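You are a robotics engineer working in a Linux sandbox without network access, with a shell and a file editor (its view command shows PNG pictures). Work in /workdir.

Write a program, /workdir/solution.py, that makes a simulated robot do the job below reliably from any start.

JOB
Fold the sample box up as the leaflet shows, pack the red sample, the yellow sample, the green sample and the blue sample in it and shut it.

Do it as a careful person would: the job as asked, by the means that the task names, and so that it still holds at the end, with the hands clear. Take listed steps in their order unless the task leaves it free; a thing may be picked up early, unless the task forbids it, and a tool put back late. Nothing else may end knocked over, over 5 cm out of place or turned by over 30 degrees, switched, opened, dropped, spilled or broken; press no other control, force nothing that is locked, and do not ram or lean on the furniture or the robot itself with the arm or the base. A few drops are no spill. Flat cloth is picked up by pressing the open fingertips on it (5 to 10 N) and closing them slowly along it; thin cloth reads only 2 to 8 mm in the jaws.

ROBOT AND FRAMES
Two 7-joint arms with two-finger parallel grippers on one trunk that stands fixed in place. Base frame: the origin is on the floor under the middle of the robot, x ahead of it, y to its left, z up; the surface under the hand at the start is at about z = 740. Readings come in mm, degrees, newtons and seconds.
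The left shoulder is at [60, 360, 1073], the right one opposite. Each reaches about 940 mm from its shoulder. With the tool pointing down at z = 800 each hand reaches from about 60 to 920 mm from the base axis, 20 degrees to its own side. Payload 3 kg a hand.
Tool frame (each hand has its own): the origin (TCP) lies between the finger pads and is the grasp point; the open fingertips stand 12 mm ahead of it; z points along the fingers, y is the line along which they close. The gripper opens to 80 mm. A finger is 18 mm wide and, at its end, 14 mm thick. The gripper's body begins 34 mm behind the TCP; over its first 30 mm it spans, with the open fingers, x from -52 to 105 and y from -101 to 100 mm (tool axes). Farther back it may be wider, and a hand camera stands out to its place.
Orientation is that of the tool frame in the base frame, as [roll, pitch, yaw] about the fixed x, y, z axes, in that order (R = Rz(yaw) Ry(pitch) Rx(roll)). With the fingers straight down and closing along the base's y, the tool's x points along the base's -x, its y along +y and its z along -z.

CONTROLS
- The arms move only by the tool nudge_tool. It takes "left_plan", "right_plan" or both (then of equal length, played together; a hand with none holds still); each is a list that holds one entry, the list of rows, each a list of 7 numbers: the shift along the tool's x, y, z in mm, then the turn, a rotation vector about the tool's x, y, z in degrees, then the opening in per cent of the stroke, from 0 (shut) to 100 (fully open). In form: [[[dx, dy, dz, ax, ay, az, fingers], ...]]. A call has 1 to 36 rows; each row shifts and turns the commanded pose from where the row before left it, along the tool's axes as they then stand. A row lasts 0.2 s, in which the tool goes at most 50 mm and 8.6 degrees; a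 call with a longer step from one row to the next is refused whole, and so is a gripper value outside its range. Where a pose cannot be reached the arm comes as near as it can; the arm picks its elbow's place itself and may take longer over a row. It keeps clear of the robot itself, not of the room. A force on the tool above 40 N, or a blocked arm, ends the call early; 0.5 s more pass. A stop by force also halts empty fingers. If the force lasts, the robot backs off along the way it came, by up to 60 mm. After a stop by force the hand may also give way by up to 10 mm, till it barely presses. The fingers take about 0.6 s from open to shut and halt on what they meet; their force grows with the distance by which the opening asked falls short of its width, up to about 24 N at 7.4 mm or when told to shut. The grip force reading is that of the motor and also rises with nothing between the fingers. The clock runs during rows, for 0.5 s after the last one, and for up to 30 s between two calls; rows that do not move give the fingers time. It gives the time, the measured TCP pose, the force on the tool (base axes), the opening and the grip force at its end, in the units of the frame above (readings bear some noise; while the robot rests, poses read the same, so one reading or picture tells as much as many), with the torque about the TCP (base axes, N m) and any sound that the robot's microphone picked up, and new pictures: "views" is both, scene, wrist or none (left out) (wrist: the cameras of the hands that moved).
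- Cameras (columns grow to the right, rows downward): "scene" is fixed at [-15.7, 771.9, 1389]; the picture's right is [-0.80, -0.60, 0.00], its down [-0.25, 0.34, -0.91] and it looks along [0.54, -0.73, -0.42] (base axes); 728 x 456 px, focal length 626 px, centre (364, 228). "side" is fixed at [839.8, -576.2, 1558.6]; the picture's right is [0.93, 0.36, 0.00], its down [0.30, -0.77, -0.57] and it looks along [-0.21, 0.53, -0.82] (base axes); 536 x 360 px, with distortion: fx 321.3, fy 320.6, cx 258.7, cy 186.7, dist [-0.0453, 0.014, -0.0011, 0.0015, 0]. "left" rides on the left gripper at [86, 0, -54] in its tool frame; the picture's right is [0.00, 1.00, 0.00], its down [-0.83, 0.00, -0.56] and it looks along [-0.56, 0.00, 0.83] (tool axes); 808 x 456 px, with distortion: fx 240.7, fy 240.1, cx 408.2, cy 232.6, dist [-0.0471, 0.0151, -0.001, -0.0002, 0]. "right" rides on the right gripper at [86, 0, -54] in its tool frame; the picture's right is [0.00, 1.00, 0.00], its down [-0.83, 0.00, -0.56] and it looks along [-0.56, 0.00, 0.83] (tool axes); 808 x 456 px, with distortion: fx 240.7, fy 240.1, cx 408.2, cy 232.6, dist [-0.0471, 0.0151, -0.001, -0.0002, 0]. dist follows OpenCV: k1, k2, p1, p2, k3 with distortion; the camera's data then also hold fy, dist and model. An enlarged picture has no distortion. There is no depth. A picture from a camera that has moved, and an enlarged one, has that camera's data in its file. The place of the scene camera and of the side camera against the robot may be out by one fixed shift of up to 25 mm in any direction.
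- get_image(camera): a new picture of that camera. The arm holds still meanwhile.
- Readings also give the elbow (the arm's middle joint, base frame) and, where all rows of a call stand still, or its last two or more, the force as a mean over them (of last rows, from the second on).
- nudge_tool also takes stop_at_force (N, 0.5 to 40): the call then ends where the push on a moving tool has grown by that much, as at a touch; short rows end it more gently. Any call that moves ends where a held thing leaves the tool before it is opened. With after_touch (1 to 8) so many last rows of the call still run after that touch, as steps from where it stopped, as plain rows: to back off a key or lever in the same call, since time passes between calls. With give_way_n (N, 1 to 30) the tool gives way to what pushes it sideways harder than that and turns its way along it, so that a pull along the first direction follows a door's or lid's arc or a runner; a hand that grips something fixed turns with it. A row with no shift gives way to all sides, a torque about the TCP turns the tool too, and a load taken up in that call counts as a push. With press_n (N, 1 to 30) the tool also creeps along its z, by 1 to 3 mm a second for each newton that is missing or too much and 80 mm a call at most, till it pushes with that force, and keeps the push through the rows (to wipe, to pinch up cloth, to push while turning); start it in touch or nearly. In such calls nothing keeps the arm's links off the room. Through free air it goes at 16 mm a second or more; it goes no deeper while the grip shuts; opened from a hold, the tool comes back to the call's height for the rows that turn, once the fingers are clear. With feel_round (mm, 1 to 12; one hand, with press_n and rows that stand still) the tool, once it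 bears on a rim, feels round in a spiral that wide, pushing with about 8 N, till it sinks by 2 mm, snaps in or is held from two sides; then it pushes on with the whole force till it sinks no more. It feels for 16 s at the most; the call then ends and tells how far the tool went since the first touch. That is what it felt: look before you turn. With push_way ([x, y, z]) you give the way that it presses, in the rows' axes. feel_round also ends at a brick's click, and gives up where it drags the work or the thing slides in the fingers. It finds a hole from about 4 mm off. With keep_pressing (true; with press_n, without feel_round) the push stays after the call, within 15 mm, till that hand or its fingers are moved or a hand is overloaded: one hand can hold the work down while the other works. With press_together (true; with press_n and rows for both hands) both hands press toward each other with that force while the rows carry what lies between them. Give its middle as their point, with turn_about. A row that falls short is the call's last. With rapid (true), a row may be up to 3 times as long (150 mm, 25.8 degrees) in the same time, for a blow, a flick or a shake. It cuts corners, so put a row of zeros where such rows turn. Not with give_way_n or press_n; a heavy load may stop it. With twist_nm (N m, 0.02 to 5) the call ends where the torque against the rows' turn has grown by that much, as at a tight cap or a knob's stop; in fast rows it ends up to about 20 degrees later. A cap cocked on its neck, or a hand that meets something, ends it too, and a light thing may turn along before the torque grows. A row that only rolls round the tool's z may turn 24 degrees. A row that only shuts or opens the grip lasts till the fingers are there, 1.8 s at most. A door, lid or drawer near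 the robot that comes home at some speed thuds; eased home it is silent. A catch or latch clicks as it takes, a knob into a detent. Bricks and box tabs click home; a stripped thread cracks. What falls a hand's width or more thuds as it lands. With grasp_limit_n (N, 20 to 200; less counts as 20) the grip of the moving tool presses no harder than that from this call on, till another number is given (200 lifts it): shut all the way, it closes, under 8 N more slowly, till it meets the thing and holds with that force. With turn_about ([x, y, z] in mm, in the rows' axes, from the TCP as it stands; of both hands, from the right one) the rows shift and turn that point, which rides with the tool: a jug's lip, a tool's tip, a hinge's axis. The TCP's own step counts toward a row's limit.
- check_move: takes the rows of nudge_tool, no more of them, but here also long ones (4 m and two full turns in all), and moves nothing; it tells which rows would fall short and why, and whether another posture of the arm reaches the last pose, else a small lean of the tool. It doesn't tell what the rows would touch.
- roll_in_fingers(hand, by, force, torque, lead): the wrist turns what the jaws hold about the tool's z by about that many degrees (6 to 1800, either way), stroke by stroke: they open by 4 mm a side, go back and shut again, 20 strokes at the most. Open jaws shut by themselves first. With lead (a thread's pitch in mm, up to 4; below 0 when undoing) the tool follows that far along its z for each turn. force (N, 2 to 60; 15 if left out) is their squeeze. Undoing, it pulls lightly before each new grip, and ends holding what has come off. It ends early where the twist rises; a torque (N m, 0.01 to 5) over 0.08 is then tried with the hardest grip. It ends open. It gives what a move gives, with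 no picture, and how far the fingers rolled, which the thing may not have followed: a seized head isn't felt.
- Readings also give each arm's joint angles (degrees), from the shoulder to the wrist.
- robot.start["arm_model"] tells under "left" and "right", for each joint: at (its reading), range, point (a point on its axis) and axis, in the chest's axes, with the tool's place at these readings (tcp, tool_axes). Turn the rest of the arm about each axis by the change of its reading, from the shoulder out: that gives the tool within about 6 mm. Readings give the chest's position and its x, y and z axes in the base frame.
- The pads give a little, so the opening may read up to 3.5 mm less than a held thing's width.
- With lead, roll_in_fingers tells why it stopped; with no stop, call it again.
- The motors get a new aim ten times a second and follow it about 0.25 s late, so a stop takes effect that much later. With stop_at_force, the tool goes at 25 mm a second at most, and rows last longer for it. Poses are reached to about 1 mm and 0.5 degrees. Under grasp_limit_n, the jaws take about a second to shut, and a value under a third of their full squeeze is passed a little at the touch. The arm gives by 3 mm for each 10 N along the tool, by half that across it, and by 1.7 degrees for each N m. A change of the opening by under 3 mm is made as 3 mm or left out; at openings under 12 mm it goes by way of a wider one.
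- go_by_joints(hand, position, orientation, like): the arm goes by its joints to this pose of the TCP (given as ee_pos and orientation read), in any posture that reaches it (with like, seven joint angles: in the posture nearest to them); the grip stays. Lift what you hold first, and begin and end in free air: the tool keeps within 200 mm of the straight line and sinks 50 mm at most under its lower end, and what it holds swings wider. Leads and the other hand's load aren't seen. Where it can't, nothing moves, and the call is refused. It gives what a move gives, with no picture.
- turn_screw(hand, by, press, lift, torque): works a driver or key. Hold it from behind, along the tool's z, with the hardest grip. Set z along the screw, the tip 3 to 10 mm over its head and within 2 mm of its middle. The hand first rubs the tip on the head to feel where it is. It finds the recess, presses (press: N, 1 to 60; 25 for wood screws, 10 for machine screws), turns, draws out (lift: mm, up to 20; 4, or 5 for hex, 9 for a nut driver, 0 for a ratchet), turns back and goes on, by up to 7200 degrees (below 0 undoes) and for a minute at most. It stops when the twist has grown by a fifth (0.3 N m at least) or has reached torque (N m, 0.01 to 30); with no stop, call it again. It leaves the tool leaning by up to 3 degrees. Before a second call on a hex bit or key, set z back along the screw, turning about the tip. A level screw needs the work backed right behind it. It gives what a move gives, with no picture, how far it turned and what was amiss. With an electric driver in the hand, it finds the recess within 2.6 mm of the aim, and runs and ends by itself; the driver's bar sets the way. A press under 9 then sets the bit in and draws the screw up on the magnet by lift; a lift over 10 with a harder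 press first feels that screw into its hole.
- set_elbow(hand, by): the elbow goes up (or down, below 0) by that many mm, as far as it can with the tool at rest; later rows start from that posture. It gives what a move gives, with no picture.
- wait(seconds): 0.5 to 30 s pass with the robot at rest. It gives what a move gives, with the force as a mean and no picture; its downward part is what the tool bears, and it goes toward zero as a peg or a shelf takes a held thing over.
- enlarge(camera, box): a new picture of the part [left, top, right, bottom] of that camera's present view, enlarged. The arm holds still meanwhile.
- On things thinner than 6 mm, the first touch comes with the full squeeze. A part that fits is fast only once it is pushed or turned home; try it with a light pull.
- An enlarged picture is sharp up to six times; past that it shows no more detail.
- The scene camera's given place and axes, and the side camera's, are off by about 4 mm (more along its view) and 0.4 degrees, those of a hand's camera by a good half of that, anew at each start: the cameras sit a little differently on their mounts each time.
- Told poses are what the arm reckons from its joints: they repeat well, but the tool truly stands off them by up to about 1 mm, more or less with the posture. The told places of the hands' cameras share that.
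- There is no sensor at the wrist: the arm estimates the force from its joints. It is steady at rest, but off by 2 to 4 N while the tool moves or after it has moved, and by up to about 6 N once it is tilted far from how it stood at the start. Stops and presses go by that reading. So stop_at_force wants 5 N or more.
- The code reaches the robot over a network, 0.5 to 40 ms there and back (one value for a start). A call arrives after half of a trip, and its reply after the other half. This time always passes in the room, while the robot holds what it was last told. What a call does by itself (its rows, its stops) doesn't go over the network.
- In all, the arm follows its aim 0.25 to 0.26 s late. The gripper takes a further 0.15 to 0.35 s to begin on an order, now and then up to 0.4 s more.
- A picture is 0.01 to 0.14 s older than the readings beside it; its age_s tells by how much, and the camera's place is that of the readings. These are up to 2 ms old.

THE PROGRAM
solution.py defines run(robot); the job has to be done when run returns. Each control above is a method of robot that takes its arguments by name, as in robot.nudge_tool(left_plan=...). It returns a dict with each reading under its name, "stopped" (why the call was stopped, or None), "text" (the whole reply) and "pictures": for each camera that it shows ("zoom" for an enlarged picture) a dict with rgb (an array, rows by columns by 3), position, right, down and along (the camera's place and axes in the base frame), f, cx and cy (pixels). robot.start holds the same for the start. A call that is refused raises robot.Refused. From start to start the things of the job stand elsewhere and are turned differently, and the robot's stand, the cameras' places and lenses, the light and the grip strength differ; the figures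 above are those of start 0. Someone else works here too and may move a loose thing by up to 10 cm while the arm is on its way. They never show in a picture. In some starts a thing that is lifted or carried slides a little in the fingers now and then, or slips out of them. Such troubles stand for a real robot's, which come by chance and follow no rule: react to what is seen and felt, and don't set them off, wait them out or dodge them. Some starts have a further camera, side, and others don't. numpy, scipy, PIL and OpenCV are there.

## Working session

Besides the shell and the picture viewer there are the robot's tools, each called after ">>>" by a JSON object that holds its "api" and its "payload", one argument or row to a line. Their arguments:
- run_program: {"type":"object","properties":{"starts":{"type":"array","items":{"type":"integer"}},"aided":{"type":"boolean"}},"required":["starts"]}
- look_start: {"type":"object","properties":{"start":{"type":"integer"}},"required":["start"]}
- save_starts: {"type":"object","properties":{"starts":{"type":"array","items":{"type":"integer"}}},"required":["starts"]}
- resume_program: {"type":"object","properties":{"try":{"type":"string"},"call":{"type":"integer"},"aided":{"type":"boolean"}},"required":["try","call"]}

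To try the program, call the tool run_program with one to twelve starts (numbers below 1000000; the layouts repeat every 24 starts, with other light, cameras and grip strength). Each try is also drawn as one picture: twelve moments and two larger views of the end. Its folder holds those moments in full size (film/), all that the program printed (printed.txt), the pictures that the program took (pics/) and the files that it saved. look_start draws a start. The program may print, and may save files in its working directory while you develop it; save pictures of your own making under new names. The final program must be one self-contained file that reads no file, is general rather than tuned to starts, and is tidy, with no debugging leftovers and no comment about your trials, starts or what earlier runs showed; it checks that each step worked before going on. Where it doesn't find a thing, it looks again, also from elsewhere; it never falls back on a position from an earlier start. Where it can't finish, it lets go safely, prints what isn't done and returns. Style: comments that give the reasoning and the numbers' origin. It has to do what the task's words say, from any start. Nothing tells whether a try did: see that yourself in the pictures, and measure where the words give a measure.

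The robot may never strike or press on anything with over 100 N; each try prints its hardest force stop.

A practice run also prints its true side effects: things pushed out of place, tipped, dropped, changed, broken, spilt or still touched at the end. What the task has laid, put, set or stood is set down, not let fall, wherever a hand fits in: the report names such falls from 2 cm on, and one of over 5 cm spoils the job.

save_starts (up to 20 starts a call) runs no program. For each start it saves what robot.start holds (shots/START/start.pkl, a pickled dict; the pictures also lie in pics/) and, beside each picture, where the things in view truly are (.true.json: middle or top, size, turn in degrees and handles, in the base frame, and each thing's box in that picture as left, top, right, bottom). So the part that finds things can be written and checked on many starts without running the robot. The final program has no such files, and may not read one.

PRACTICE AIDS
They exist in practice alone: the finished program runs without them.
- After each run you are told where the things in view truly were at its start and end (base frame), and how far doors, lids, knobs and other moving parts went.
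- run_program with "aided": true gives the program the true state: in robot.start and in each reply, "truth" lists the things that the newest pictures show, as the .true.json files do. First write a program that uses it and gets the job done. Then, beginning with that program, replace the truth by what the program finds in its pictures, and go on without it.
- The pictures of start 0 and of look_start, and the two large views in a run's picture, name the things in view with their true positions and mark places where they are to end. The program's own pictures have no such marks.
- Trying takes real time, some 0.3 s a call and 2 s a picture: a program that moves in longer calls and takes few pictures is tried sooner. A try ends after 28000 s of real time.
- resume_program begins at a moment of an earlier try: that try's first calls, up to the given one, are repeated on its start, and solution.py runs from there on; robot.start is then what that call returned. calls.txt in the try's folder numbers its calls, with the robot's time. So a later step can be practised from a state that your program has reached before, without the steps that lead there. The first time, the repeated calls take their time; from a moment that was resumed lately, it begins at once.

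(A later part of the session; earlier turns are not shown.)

```bash
cd /workdir; ls; wc -l src/*
```

```text
__pycache__
all.sh
armfk.py
build.py
calls.py
core.py
dev.py
devlib.py
ed.py
guard.py
last.sh
lay.py
lib0.py
lib1.py
mk.sh
ortho.py
pics
runs
shots
solution.py
src
start0
steps.py
tools_list.py
v
wrap.txt
   10 src/00_head.py
   84 src/10_geometry.py
  166 src/20_box.py
   91 src/30_camera.py
  147 src/40_fit.py
  120 src/50_samples.py
   85 src/55_table.py
  208 src/60_rig.py
  213 src/65_plan.py
  151 src/70_look.py
  181 src/72_pack.py
  268 src/75_fold.py
  191 src/80_lid.py
   47 src/90_run.py
 1962 total
```

```bash
cd /workdir; cat src/00_head.py src/10_geometry.py src/20_box.py
```

```text
"""Fold the sample box, pack the four samples and shut the lid."""

import re
from contextlib import suppress

import cv2
import numpy as np
from scipy import ndimage
from scipy.spatial.transform import Rotation

# ---------------------------------------------------------------------------
# Geometry helpers (mm and degrees throughout)
# ---------------------------------------------------------------------------

X, Y, Z = np.eye(3)
DOWN = np.diag([-1.0, 1.0, -1.0])  # fingers straight down, closing along y


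class Trouble(Exception):
    """A step could not be done."""


def vec(*parts):
    return np.array(parts, float)


def unit(v):
    v = np.asarray(v, float)
    return v / np.linalg.norm(v)


def cos_sin(deg):
    return np.cos(np.radians(deg)), np.sin(np.radians(deg))


def rot(axis, deg):
    x, y, z = unit(axis)
    k = np.array([[0, -z, y], [z, 0, -x], [-y, x, 0]])
    c, s = cos_sin(deg)
    return np.eye(3) + s * k + (1 - c) * k @ k


def wrap(deg, period=360.0):
    return (deg + period / 2) % period - period / 2


def tool(yaw, lean=0.0, toward=X):
    """Fingers down, turned by yaw, then the wrist leant toward a direction."""
    upright = rot(Z, yaw) @ DOWN
    return rot(np.cross(Z, toward), lean) @ upright if lean else upright


def lattice(*ranges):
    """Every combination of these values, one to a row."""
    return np.stack(np.meshgrid(*ranges), -1).reshape(-1, len(ranges))


def sweep(path, start, end, steps):
    """path(*values) at even steps after the start values up to the end."""
    start, end = np.atleast_1d(start), np.atleast_1d(end)
    return [path(*(start + (end - start) * k / steps)) for k in range(1, steps + 1)]


class Solid:
    """A convex prism: an outline in its own x-y plane between two heights."""

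    def __init__(self, outline, low, high):
        outline = np.array(outline, float)
        side = np.roll(outline, -1, 0) - outline
        if np.sum(outline[:, 0] * side[:, 1] - outline[:, 1] * side[:, 0]) < 0:
            outline = outline[::-1]
            side = np.roll(outline, -1, 0) - outline
        out = np.c_[side[:, 1], -side[:, 0]] / np.linalg.norm(side, axis=1)[:, None]
        self.outline = outline
        self.normals = np.vstack([Z, -Z, np.c_[out, np.zeros(len(out))]])
        self.offsets = np.r_[high, -low, np.sum(out * outline, 1)]
        self.cut = np.zeros(len(self.normals), bool)  # faces that are cut edges of card

    def holds(self, points):
        return np.all(points @ self.normals.T <= self.offsets, 1)

    def hit(self, eye, rays):
        """How far along each ray it is entered (inf: missed), and by which face."""
        speed = rays @ self.normals.T
        speed[np.abs(speed) < 1e-9] = 1e-9
        reach = (self.offsets - self.normals @ eye) / speed
        entering = np.where(speed < 0, reach, -np.inf)
        enter = entering.max(1)
        leave = np.where(speed > 0, reach, np.inf).min(1)
        return np.where((enter < leave) & (enter > 0), enter, np.inf), entering.argmax(1)


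def block(x0, x1, y0, y1, z0, z1):
    return Solid([(x0, y0), (x1, y0), (x1, y1), (x0, y1)], z0, z1)
# ---------------------------------------------------------------------------
# The box: a tree of flat panels joined by creases
#
# Box frame: origin on the table under the middle of the base, u along the long
# walls (away from the robot), v toward the front wall, z up. All lengths are
# those of the flat blank, measured in straightened pictures of it.
# ---------------------------------------------------------------------------

CARD = 3.0        # thickness; the creases lie in its middle
HALF_U = 91.5     # creases of the sides
HALF_V = 71.5     # creases of the front and back wall
EAR_V = 68.5      # creases of the ears
WALL = 45.5       # height of the front and back wall, crease to crease
SIDE = 44.6       # a side, crease to edge
WALL_TOP = 6.0    # the strip over which the inner wall rolls
INNER = 43.2      # the inner wall without its tabs
LID_V = -117.2    # crease of the lid
FLAP_V = -249.7   # crease of the lid's flap
LID_U = 87.5      # creases of the lid's wings
FLAP = 37.0       # the flap, crease to edge
RIM = 48.5        # height of the locked front wall


class Panel:
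    def __init__(self, parent, hinge, outward, *outlines):
        self.parent = parent
        self.hinge = vec(*hinge, 0)
        self.axis = np.cross(vec(*outward, 0), Z)
        self.solids = [Solid(o, -CARD / 2, CARD / 2) for o in outlines]


def both_halves(*points):
    return list(points) + [(-u, v) for u, v in reversed(points)]


def make_panels():
    top = HALF_V + WALL
    inner = top + WALL_TOP
    end = inner + INNER
    tabs = [[(s * 32.7, end), (s * 67.5, end), (s * 65.5, end + 3.1), (s * 34.7, end + 3.1)]
            for s in (-1, 1)]
    panels = {
        "base": Panel(None, (0, 0), (0, 1), both_halves((HALF_U, -HALF_V), (HALF_U, HALF_V))),
        "front": Panel("base", (0, HALF_V), (0, 1), both_halves((92.6, HALF_V), (92.6, top))),
        "top": Panel("front", (0, top), (0, 1), both_halves((88.4, top), (88.4, inner))),
        "inner": Panel("top", (0, inner), (0, 1), both_halves((88.4, inner), (85.4, end)), *tabs),
        "back": Panel("base", (0, -HALF_V), (0, -1), both_halves((HALF_U, -HALF_V), (HALF_U, LID_V))),
        "lid": Panel("back", (0, LID_V), (0, -1), both_halves((LID_U, LID_V), (LID_U, FLAP_V))),
        "flap": Panel("lid", (0, FLAP_V), (0, -1), both_halves((81.9, FLAP_V), (70.6, FLAP_V - FLAP))),
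    }
    wing = [(87.5, -122.8), (94.1, -124.2), (101.6, -128.9), (109.4, -137.6),
            (116.7, -148.8), (124.1, -163.4), (124.1, -228.6), (87.5, -242.6)]
    for s in (-1, 1):
        u0, u1 = s * HALF_U, s * (HALF_U + SIDE)
        panels["side", s] = Panel("base", (u0, 0), (s, 0),
                                  [(u0, -EAR_V), (u1, -EAR_V), (u1, EAR_V), (u0, EAR_V)])
        for t, tip in ((1, 127.0), (-1, 120.5)):
            ear = [(94.4, EAR_V), (134.2, EAR_V), (134.2, tip - 20), (124.2, tip), (94.4, tip)]
            panels["ear", s, t] = Panel(("side", s), (0, t * EAR_V), (0, t),
                                        [(s * u, t * v) for u, v in ear])
        panels["wing", s] = Panel("lid", (s * LID_U, 0), (s, 0), [(s * u, v) for u, v in wing])
    return panels


PANELS = make_panels()
SIDES = [("side", s) for s in (-1, 1)]
EARS = [("ear", s, t) for t in (-1, 1) for s in (-1, 1)]
WINGS = [("wing", s) for s in (-1, 1)]


def unfold(angles):
    """Where each panel lies in the box frame: {name: (rotation, shift)}."""
    frames = {None: (np.eye(3), vec(0, 0, CARD / 2))}
    for name, panel in PANELS.items():
        turn, shift = frames[panel.parent]
        own = rot(panel.axis, angles.get(name, 0.0))
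        frames[name] = turn @ own, shift + turn @ (panel.hinge - own @ panel.hinge)
    del frames[None]
    return frames


def on_panel(name, angles, point):
    turn, shift = unfold(angles)[name]
    return turn @ vec(*point) + shift


def in_blank(points):
    return np.any([s.holds(points) for p in PANELS.values() for s in p.solids], 0)


def make_rims(spacing=4.0):
    """Points on the box's edges: panel, point, direction along the edge, face.

    A cut edge has points on both faces (+1, -1), with the card to the left of the
    direction as seen from that face. A crease has them on its axis (face 0), once in
    each direction, since either side of it may turn out to be the box's outline.
    """
    rims = []
    for index, panel in enumerate(PANELS.values()):
        for solid in panel.solids:
            corners = np.c_[solid.outline, np.zeros(len(solid.outline))]
            for k, (a, b) in enumerate(zip(corners, np.roll(corners, -1, 0)), 2):
                count = max(1, int(np.linalg.norm(b - a) / spacing))
                points = a + (np.arange(count)[:, None] + 0.5) / count * (b - a)
                cut = ~in_blank(points + solid.normals[k])
                solid.cut[k] = cut.mean() > 0.5
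                hinged = panel.parent and np.linalg.norm(np.cross(a + b - 2 * panel.hinge, panel.axis)) < 0.1
                for s in (1, -1):
                    rims += [(index, p + s * CARD / 2 * Z, s * unit(b - a), s) for p in points[cut]]
                    rims += [(index, p, s * unit(b - a), 0) for p in points[~cut] if hinged]
    return [np.array(column) for column in zip(*rims)]


RIM_PANEL, RIM_POINT, RIM_ALONG, RIM_FACE = make_rims()


def rims_carried_by(creases):
    """Which rim points move when one of these creases turns."""
    carried = set(creases)
    for name, panel in PANELS.items():
        if panel.parent in carried:
            carried.add(name)
    return np.array([name in carried for name in PANELS])[RIM_PANEL]


class Box:
    """What is known of the box: x, y, z, yaw of its frame and every crease's angle."""

    def __init__(self, state):
        self.state = dict(state)

    def __getitem__(self, key):
        return self.state.get(key, 0.0)

    def changed(self, changes):
        return Box({**self.state, **changes})

    @property
    def axes(self):
        return rot(Z, self["yaw"])

    @property
    def origin(self):
        return vec(self["x"], self["y"], self["z"])

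    def to_base(self, points):
        return np.asarray(points, float) @ self.axes.T + self.origin

    def from_base(self, points):
        return (np.asarray(points, float) - self.origin) @ self.axes

    def frames(self):
        axes = self.axes
        return {name: (axes @ turn, axes @ shift + self.origin)
                for name, (turn, shift) in unfold(self.state).items()}

    def rims(self, which):
        """Base-frame points, edge directions and face normals of these rim points."""
        turns, shifts = (np.array(c)[RIM_PANEL[which]] for c in zip(*self.frames().values()))
        return (np.einsum("nij,nj->ni", turns, RIM_POINT[which]) + shifts,
                np.einsum("nij,nj->ni", turns, RIM_ALONG[which]),
                turns[:, :, 2] * RIM_FACE[which, None])

    def solids(self):
        return [(solid, *frame, name) for name, frame in self.frames().items()
                for solid in PANELS[name].solids]
```

```bash
cd /workdir; cat src/30_camera.py src/40_fit.py src/50_samples.py src/55_table.py
```

```text
# ---------------------------------------------------------------------------
# Hand cameras
# ---------------------------------------------------------------------------

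def hand_solids(position, axes, width):
    """Blocks a little larger than a gripper and its wrist, to tell what it hides."""
    parts = [block(-35, 35, -105, 105, -110, -32), block(-58, 120, -25, 25, -110, -42),
             block(-60, 60, -60, 60, -300, -100)]
    for s in (-1, 1):
        parts.append(block(-12, 12, s * (width / 2 - 2), s * (width / 2 + 17), -10, 15))
        parts.append(block(-13, 13, s * (width / 2 - 2), s * (width / 2 + 30), -36, -4))
    return [(part, axes, position, "hand") for part in parts]


class View:
    """One picture of a hand camera, with the hands as they stood."""

    def __init__(self, picture, mount, own_hand, other_hand):
        self.rgb = picture["rgb"]
        self.height, self.width = self.rgb.shape[:2]
        self.told_eye = vec(*picture["position"])
        told = np.stack([picture[k] for k in ("right", "down", "along")], 1)
        self.told_axes = Rotation.from_matrix(told).as_matrix()
        self.focal = vec(picture["f"], picture.get("fy") or picture["f"])
        self.centre = vec(picture["cx"], picture["cy"])
        self.dist = np.zeros(5) if picture.get("dist") is None else vec(*picture["dist"])
        # Shared by all views of this hand: the camera's shift and turn on its mount,
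        # then the arm's own offset in x and y.
        self.mount = mount
        # The block round the own camera is left out: the eye is inside it.
        own = hand_solids(*own_hand)
        self.hands = [own[0]] + own[3:] + hand_solids(*other_hand)
        # The palest tenth of any picture is card or paper, which gives the white. Card is
        # both bright and colourless; the table is nearly as bright but tinted, so every
        # bit of tint is counted against the brightness.
        smooth = cv2.GaussianBlur(self.rgb.astype(np.float32), (0, 0), 0.7)
        least = smooth.min(2)
        self.colour = smooth / np.median(smooth[least >= np.percentile(least, 90)], 0)
        self.pale = np.maximum(2.5 * self.colour.min(2) - 1.5 * self.colour.max(2), 0)

    def pose(self):
        turn = Rotation.from_rotvec(self.mount[3:6], degrees=True).as_matrix()
        eye = self.told_eye + self.told_axes @ self.mount[:3] + vec(*self.mount[6:], 0)
        return eye, self.told_axes @ turn

    def project(self, points):
        """Pixels of base-frame points; far off the picture if behind the camera."""
        eye, axes = self.pose()
        local = (np.asarray(points, float) - eye) @ axes
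        depth = np.maximum(local[..., 2], 1e-3)
        x, y = np.clip(local[..., 0] / depth, -4, 4), np.clip(local[..., 1] / depth, -4, 4)
        k1, k2, p1, p2, k3 = self.dist
        r2 = x * x + y * y
        radial = 1 + r2 * (k1 + r2 * (k2 + r2 * k3))
        return self.centre + self.focal * np.stack(
            [x * radial + 2 * p1 * x * y + p2 * (r2 + 2 * x * x),
             y * radial + p1 * (r2 + 2 * y * y) + 2 * p2 * x * y], -1)

    def rays(self, pixels):
        matrix = np.array([[self.focal[0], 0, self.centre[0]],
                           [0, self.focal[1], self.centre[1]], [0, 0, 1]])
        flat = cv2.undistortPoints(np.reshape(pixels, (-1, 1, 2)).astype(float), matrix, self.dist)
        return np.c_[flat.reshape(-1, 2), np.ones(len(flat))] @ self.pose()[1].T

    def shows(self, pixels, margin=4):
        return np.all((pixels > margin) & (pixels < vec(self.width, self.height) - 1 - margin), -1)

    def first_hit(self, rays, solids):
        """For each ray: the solid that it meets (-1: none), if at a cut edge, and how far."""
        eye = self.pose()[0]
        nearest = np.full(len(rays), np.inf)
        which, cut = np.full(len(rays), -1), np.zeros(len(rays), bool)
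        for index, (solid, axes, origin, _) in enumerate(solids):
            reach, face = solid.hit((eye - origin) @ axes, rays @ axes)
            closer = reach < nearest
            nearest[closer], which[closer], cut[closer] = reach[closer], index, solid.cut[face[closer]]
        return which, cut, nearest

    def sees(self, points, solids=()):
        """Which points are in the picture and not behind a hand or these solids."""
        points = np.asarray(points, float)
        reach = self.first_hit(points - self.pose()[0], self.hands + list(solids))[2]
        return self.shows(self.project(points)) & (reach > 0.98)


def lookup(image, pixels):
    pixels = np.asarray(pixels, np.float32)
    grid = pixels.reshape(len(pixels), -1, 2)
    values = cv2.remap(image, grid[..., 0], grid[..., 1], cv2.INTER_LINEAR,
                       borderMode=cv2.BORDER_REPLICATE)
    return values.reshape(pixels.shape[:-1] + image.shape[2:])
# ---------------------------------------------------------------------------
# Fitting the box to pictures by its edges
# ---------------------------------------------------------------------------

EDGE_STEP = 0.10  # least fall in paleness over 2 px that counts as an edge; grain gives ~0.03
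ALL_RIMS = np.arange(len(RIM_PANEL))
MOUNT_SPREAD = [3, 3, 3, 0.3, 0.3, 0.3]  # mm and degrees, from the robot's data


class Edges:
    """The rim points where a view should show white card end against something darker."""

    def __init__(self, view, box, which=ALL_RIMS):
        points, along, facing = box.rims(which)
        sight = view.pose()[0] - points
        distance = np.linalg.norm(sight, axis=1)
        crease = RIM_FACE[which] == 0
        # A crease's outline lies half the card's thickness beside its axis.
        beside = np.cross(along, sight)
        beside /= np.linalg.norm(beside, axis=1)[:, None]
        pixels = view.project(points + CARD / 2 * beside * crease[:, None])
        step = view.project(points + along) - view.project(points)
        normals = np.c_[-step[:, 1], step[:, 0]] / (np.linalg.norm(step, axis=1)[:, None] + 1e-9)
        # A face seen flatter than 10 degrees is too thin to give an edge.
        keep = view.shows(pixels, 6) & (crease | (np.sum(sight * facing, 1) > 0.17 * distance))
        if keep.any():
            solids = box.solids() + view.hands
            is_card = np.array([name in PANELS for *_, name in solids] + [False])
            probes = np.vstack([pixels[keep] + d * normals[keep] for d in (-2.0, 0.8, 2.5)])
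            hit, cut, depth = (a.reshape(3, -1) for a in view.first_hit(view.rays(probes), solids))
            own_depth = -sight[keep] @ view.pose()[1][:, 2]
            white = is_card[hit[0]] & ~cut[0] & (np.abs(depth[0] - own_depth) < 12)
            dark = (hit[1:] == -1) | (cut[1:] & ~crease[keep])
            keep[keep] = white & dark.all(0)
        self.view, self.which = view, which[keep]
        self.pixels, self.normals = pixels[keep], normals[keep]

    def search(self, reach):
        """Offset (px) and strength of the best falling edge within reach of each point."""
        if not len(self.which):
            return np.zeros(0), np.zeros(0)
        steps = np.arange(-reach - 1.5, reach + 1.6, 0.5)
        line = self.pixels[:, None] + steps[:, None] * self.normals[:, None]
        aside = self.normals[:, None, ::-1] * vec(1, -1)
        profile = np.mean([lookup(self.view.pale, line + d * aside) for d in (-1.5, 0, 1.5)], 0)
        fall = profile[:, :-4] - profile[:, 4:]
        offsets = steps[2:-2]
        best = 1 + np.argmax(fall[:, 1:-1] * np.exp(-0.5 * (offsets[1:-1] / reach) ** 2), 1)
        before, peak, after = (fall[np.arange(len(best)), best + d] for d in (-1, 0, 1))
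        bend = np.minimum(before - 2 * peak + after, -1e-6)
        return offsets[best] + 0.5 * np.clip(0.5 * (before - after) / bend, -1, 1), peak

    def found(self, reach=2.0):
        offset, strength = self.search(reach)
        return (strength > EDGE_STEP) & (np.abs(offset) < reach + 0.3)


def support(box, views, which=ALL_RIMS, reach=2.0):
    """How many edge points the views bear out, and how many they should show."""
    found = np.concatenate([Edges(view, box, which).found(reach) for view in views])
    return int(found.sum()), len(found)


def merit(box, views, which=ALL_RIMS, reach=2.0):
    """Edges found less half of those missed: shade can hide an edge, but seldom makes one."""
    found, expected = support(box, views, which, reach)
    return found - 0.5 * (expected - found)


def refine(box, views, free, reaches=(8, 5, 3, 2), mounts=(), which=ALL_RIMS):
    """Robust least squares on the edge offsets.

    free maps each value that may change to how far it may well be off, which keeps a
    crease that no picture shows where it was. With mounts, those cameras are fitted too.
    """
    keys = list(free)
    spread = np.r_[[free[k] for k in keys], MOUNT_SPREAD * len(mounts)]
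    values = np.concatenate([[box[k] for k in keys], *(m[:6] for m in mounts)])
    expected = np.r_[values[:len(keys)], np.zeros(6 * len(mounts))]

    def apply(numbers):
        for i, mount in enumerate(mounts):
            mount[:6] = numbers[len(keys) + 6 * i:][:6]
        return box.changed(dict(zip(keys, numbers)))

    for reach in reaches:
        edges = [Edges(view, apply(values), which) for view in views]
        offset, strength = (np.concatenate(c) for c in zip(*(e.search(reach) for e in edges)))

        def across(numbers):
            trial = apply(numbers)
            return np.concatenate([np.sum(e.view.project(trial.rims(e.which)[0]) * e.normals, 1)
                                   for e in edges])

        here = across(values)
        slope = np.stack([across(values + 0.01 * d) - here for d in np.eye(len(values))], 1) / 0.01
        step = np.zeros(len(values))
        for scale in (reach, reach * 0.7, reach * 0.5, reach * 0.5):
            # Neighbouring points share their errors, so each counts as a 2 px measurement.
            weight = 0.25 * (strength > EDGE_STEP) / (1 + ((offset - slope @ step) / scale) ** 2) ** 2
            step = np.linalg.solve(slope.T @ (slope * weight[:, None]) + np.diag(spread ** -2.0),
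                                   slope.T @ (weight * offset) + (expected - values) / spread ** 2)
        values = values + step
    return apply(values)


def scan_crease(box, views, name, low, high):
    """Try a crease's whole range, in steps that move what it carries by about 2.5 mm."""
    which = ALL_RIMS[rims_carried_by([name])]
    panel = PANELS[name]
    lever = np.linalg.norm(np.cross(RIM_POINT[which] - panel.hinge, panel.axis), axis=1).max()
    angles = np.arange(low, high, np.degrees(2.5 / lever))
    scores = [merit(box.changed({name: a}), views, which, 2.5) - 0.02 * abs(a - box[name]) for a in angles]
    return box.changed({name: angles[np.argmax(scores)]})


def search_places(box, view, reach_x, reach_y, reach_yaw, step=8.0):
    """The six likeliest places of the box in one view, by trying a grid of them."""
    smooth = cv2.GaussianBlur(view.pale, (0, 0), 1.2)
    slope = np.stack(np.gradient(smooth)[::-1], -1)
    # Every edge counts alike, so that the table's edge against the floor does not win.
    slope /= np.maximum(np.linalg.norm(slope, axis=2, keepdims=True), EDGE_STEP / 2)
    pixel = np.linalg.norm(view.pose()[0] - box.origin) / view.focal[0]
    slope = cv2.GaussianBlur(slope, (0, 0), 0.4 * step / pixel)
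    shifts = np.array([(x, y, 0) for x in np.arange(-reach_x, reach_x + 1, step)
                       for y in np.arange(-reach_y, reach_y + 1, step)])
    ranked = []
    for yaw in box["yaw"] + np.arange(-reach_yaw, reach_yaw + 1, step / 2.5):
        turned = box.changed({"yaw": yaw})
        which = Edges(view, turned).which
        if not len(which):
            continue
        points, along, _ = turned.rims(which[::len(which) // 100 + 1])
        pixels = view.project(points + shifts[:, None])
        way = view.project(points + along + shifts[:, None]) - pixels
        here = lookup(slope, pixels)
        fall = (here[..., 0] * way[..., 1] - here[..., 1] * way[..., 0]) / (np.linalg.norm(way, axis=2) + 1e-9)
        scores = np.mean(fall * view.shows(pixels), 1)
        x, y, _ = box.origin + shifts[scores.argmax()]
        ranked.append((scores.max(), turned.changed({"x": x, "y": y})))
    return [place for _, place in sorted(ranked, key=lambda r: -r[0])[:6]]


def relocate(box, views, reach_x, reach_y, reach_yaw):
    places = [refine(place, views, {"x": 10, "y": 10, "yaw": 4}, (12, 8, 5, 3))
              for place in search_places(box, views[0], reach_x, reach_y, reach_yaw)]
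    return max(places + [box], key=lambda place: merit(place, views, reach=4.0))
# ---------------------------------------------------------------------------
# The samples: painted covers, found by colour and fitted by their outline
# ---------------------------------------------------------------------------

HUES = {"red": 355, "yellow": 47, "green": 141, "blue": 212}  # in packing order
SAMPLE_LENGTH, SAMPLE_WIDTH, SAMPLE_HEIGHT = 72.0, 25.0, 31.0


def make_sample_hull():
    """Points on a cover's hull: straight walls, a round back and ends that curve in."""
    points = []
    for z, half_length, half_width in ((0, 30, 12.5), (6, 34, 12.5), (20, 36, 12.5),
                                       (26, 35, 10.5), (29.5, 33, 6), (31, 30, 0)):
        points += [(a * half_length, b * half_width, z) for a in (-1, 1) for b in (-1, 1)]
    return np.array(points, float)


SAMPLE_HULL = make_sample_hull()


class Sample:
    """A sample's place: the middle of its foot in the base frame, and its long axis."""

    def __init__(self, foot, yaw):
        self.foot, self.yaw = np.asarray(foot, float), yaw

    def to_base(self, points):
        return np.asarray(points, float) @ rot(Z, self.yaw).T + self.foot

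    def outline(self, view, grow=1.0):
        middle = vec(0, 0, SAMPLE_HEIGHT / 2)
        pixels = view.project(self.to_base(middle + (SAMPLE_HULL - middle) * grow))
        return cv2.convexHull(pixels.astype(np.float32))[:, 0]


def paint_masks(colour):
    """Where each paint shows.

    The limits part the paints from their look-alikes: the tan table and the brown cut
    edges (yellow), the pale green bench next door, and the floor, half as bright as blue.
    """
    hue, saturation, value = cv2.split(cv2.cvtColor(colour, cv2.COLOR_RGB2HSV))
    least = {"red": (0.35, 0.25), "yellow": (0.48, 0.45), "green": (0.33, 0.25), "blue": (0.38, 0.55)}
    return {name: (np.abs(wrap(hue - own)) < 14) & (saturation > least[name][0]) & (value > least[name][1])
            for name, own in HUES.items()}


def paint_votes(view, name, box):
    """Per pixel 1: this paint, -1: plainly something else, 0: dark, or what may hide a sample."""
    masks = paint_masks(view.colour)
    pixels = lattice(np.arange(2, view.width, 4), np.arange(2, view.height, 4))
    standing = [solid for solid in box.solids() if solid[1][2, 2] < 0.95]
    hidden = view.first_hit(view.rays(pixels), view.hands + standing)[0] >= 0
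    hidden = cv2.resize(hidden.reshape(view.height // 4, -1).astype(np.uint8), (view.width, view.height))
    unsure = np.any(list(masks.values()), 0) | (view.colour[..., 1] < 0.42) | (hidden > 0)
    return np.where(masks[name], 1.0, np.where(unsure, 0.0, -1.0)).astype(np.float32)


def votes_inside(votes, outline):
    """The votes within an outline, weighted by how much of each pixel it covers."""
    low = np.maximum(np.floor(outline.min(0)).astype(int) - 2, 0)
    high = np.minimum(np.ceil(outline.max(0)).astype(int) + 3, votes.shape[::-1])
    if np.any(high <= low):
        return np.zeros(1)
    fine = 4  # drawn this much finer than the pixels
    cover = np.zeros(((high - low) * fine)[::-1], np.uint8)
    cv2.fillConvexPoly(cover, np.round((outline - low + 0.5) * fine - 0.5).astype(np.int32), 255)
    cover = cv2.resize(cover, tuple(int(n) for n in high - low), interpolation=cv2.INTER_AREA) / 255.0
    return cover * votes[low[1]:high[1], low[0]:high[0]]


def fit_sample(guess, views, votes):
    """Move and turn the model until its outlines hold the most paint."""
    def score(sample):
        return sum(votes_inside(v, sample.outline(view)).sum() for view, v in zip(views, votes))

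    best = max((Sample(guess.foot, guess.yaw + turn) for turn in range(0, 180, 20)), key=score)
    best_score = score(best)
    for step in (6, 3, 1.5, 0.7, 0.35):
        for _ in range(8):
            moves = [Sample(best.to_base(s * step * axis), best.yaw) for s in (-1, 1) for axis in (X, Y)]
            moves += [Sample(best.foot, best.yaw + s * 2 * step) for s in (-1, 1)]
            scores = [score(move) for move in moves]
            if max(scores) <= best_score:
                break
            best, best_score = moves[int(np.argmax(scores))], max(scores)
    return best


def likeness(sample, views, votes):
    """Share of the outline filled with paint, less the paint just outside it."""
    area = filled = spilt = 0.0
    for view, v in zip(views, votes):
        inner, outer = (votes_inside(v, sample.outline(view, grow)) for grow in (1.0, 1.35))
        if inner.max() > 0 or view.sees([sample.to_base((0, 0, SAMPLE_HEIGHT / 2))])[0]:
            area += cv2.contourArea(sample.outline(view))
            filled += inner.sum()
            spilt += outer[outer > 0].sum() - inner[inner > 0].sum()
    return (filled - 2 * spilt) / area if area else 0.0


def find_sample(name, views, box, level, plausible):
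    """The best-fitting patch of this paint at a plausible place, or None."""
    votes = [paint_votes(view, name, box) for view in views]
    guesses = []
    for view, v in zip(views, votes):
        _, _, stats, middles = cv2.connectedComponentsWithStats((v > 0).astype(np.uint8))
        eye = view.pose()[0]
        for area, ray in zip(stats[1:, cv2.CC_STAT_AREA], view.rays(middles)[1:]):
            depth = (level + SAMPLE_HEIGHT / 2 - eye[2]) / ray[2]
            foot = eye + depth * ray - SAMPLE_HEIGHT / 2 * Z
            # The smallest side of a sample covers 775 mm2.
            big = depth > 0 and area * (depth / view.focal[0]) ** 2 > 400
            if big and plausible(foot) and all(np.linalg.norm(foot - g.foot) > 20 for g in guesses):
                guesses.append(Sample(foot, 0))
    fits = [fit_sample(guess, views, votes) for guess in guesses]
    rated = [(likeness(fit, views, votes), fit) for fit in fits if plausible(fit.foot)]
    rating, best = max(rated, key=lambda r: r[0], default=(0, None))
    # Seen end on, into its dark hollow, a sample still rates 0.45.
    return best if rating > 0.33 else None
# ---------------------------------------------------------------------------
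# The table: where it is bare, and how high the things on it may stand
# ---------------------------------------------------------------------------

CELL = 4.0
GRID_X, GRID_Y = np.arange(240, 1140, CELL), np.arange(-860, 660, CELL)
GRID = np.stack(np.meshgrid(GRID_X, GRID_Y, indexing="ij"), -1)


def cells(points):
    """Index of the grid cell under each point."""
    index = np.round((np.asarray(points)[..., :2] - GRID[0, 0]) / CELL).astype(int)
    return np.clip(index[..., 0], 0, len(GRID_X) - 1), np.clip(index[..., 1], 0, len(GRID_Y) - 1)


def disc(radius):
    reach = np.arange(-int(radius / CELL), int(radius / CELL) + 1) * CELL
    return (np.hypot(*np.meshgrid(reach, reach)) <= radius + 0.5).astype(np.uint8)


class Table:
    """The job's own table top: its front edge, its two ends and a map of heights."""

    def __init__(self, views, box):
        self.views, self.level = views, box["z"]
        self.ground = np.dstack([GRID, np.full(GRID.shape[:2], self.level)])
        self.seen = [v.sees(self.ground.reshape(-1, 3)).reshape(GRID.shape[:2]) for v in views]
        self.colours = [lookup(cv2.GaussianBlur(v.colour, (0, 0), 1.0), v.project(self.ground)) for v in views]
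        flat = box.from_base(self.ground.reshape(-1, 3)) * vec(1, 1, 0)
        blank = in_blank(flat).reshape(GRID.shape[:2])
        self.blank = ndimage.binary_dilation(blank, disc(12))
        # What lies round the blank is mostly table, which gives the table's colour.
        self.own = self.like(ndimage.binary_dilation(blank, disc(28)) & ~self.blank)
        middle = np.abs(GRID_Y - box["y"]) < 300
        first = GRID_X[self.own.argmax(0)][middle & self.own.any(0)]
        self.edge = np.percentile(first, 30)
        # Across the table, the top runs on for as long as a fifth of a 200 mm band is bare.
        band = (GRID_X > self.edge + 40) & (GRID_X < self.edge + 240)
        runs = ndimage.label((self.own | self.blank)[band].mean(0) > 0.2)[0]
        along = GRID_Y[runs == runs[cells(box.origin)[1]]]
        self.right_end, self.left_end = along[0], along[-1]
        self.heights = None

    def like(self, patch):
        """Cells that some view shows in this patch's tint; shade changes only the brightness."""
        tints = [np.log((c[..., [0, 2]] + 0.01) / (c[..., [1]] + 0.01)) for c in self.colours]
        known = [t[patch & seen] for t, seen in zip(tints, self.seen)]
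        if not sum(len(k) for k in known):
            return np.zeros_like(patch)
        tint = np.median(np.concatenate(known), 0)
        return np.any([ndimage.binary_opening(seen & (np.linalg.norm(t - tint, axis=2) < 0.055)
                                              & (c[..., 1] > 0.35), np.ones((2, 2)))
                       for t, c, seen in zip(tints, self.colours, self.seen)], 0)

    def holds(self, point, margin=0.0):
        return point[0] > self.edge + margin and self.right_end + margin < point[1] < self.left_end - margin

    def map_heights(self, samples):
        """Heights of everything but the box and the samples, which move."""
        x, y = GRID[..., 0], GRID[..., 1]
        beyond = self.like((y > self.left_end + 12) & (y < self.left_end + 28)
                           & (x > self.edge) & (x < self.edge + 300))
        bare = self.own | self.blank | (beyond & (y > self.left_end)) | (np.abs(y - self.left_end - 2) < 12)
        bare |= (x < self.edge + 10) & (y < self.left_end)  # in front of the table there is only floor
        for view, seen in zip(self.views, self.seen):
            hidden = np.zeros(view.pale.shape, np.uint8)
            for sample in samples:
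                cv2.fillConvexPoly(hidden, np.round(sample.outline(view, 1.3)).astype(np.int32), 1)
            bare |= seen & (lookup(hidden, view.project(self.ground)) > 0) & (y < self.left_end + 20)
        taken = ndimage.binary_opening(~bare, np.ones((3, 3)))
        # The samples' shadows leave specks.
        specks = ndimage.label(taken)[0]
        beside = np.any([np.linalg.norm(GRID - sample.foot[:2], axis=2) < 70 for sample in samples], 0)
        for label in np.unique(specks[beside & taken]):
            if np.sum(specks == label) * CELL ** 2 < 1200:
                taken[specks == label] = False
        # Tools and trays get 120 mm. Whatever hides the table for more than 160 mm is
        # taken for a leaflet: it leans back by 36 degrees and overhangs its stand.
        self.heights = 120.0 * taken
        for j in range(len(GRID_Y)):
            for run, in ndimage.find_objects(ndimage.label(taken[:, j] & (GRID_X > self.edge + 60))[0]):
                if (run.stop - run.start) * CELL > 160 and GRID_Y[j] > self.right_end:
                    behind = GRID_X[run.start:] - GRID_X[run.start]
                    self.heights[run.start:, j] = np.minimum(15 + 1.4 * behind, 290)
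                    break
```

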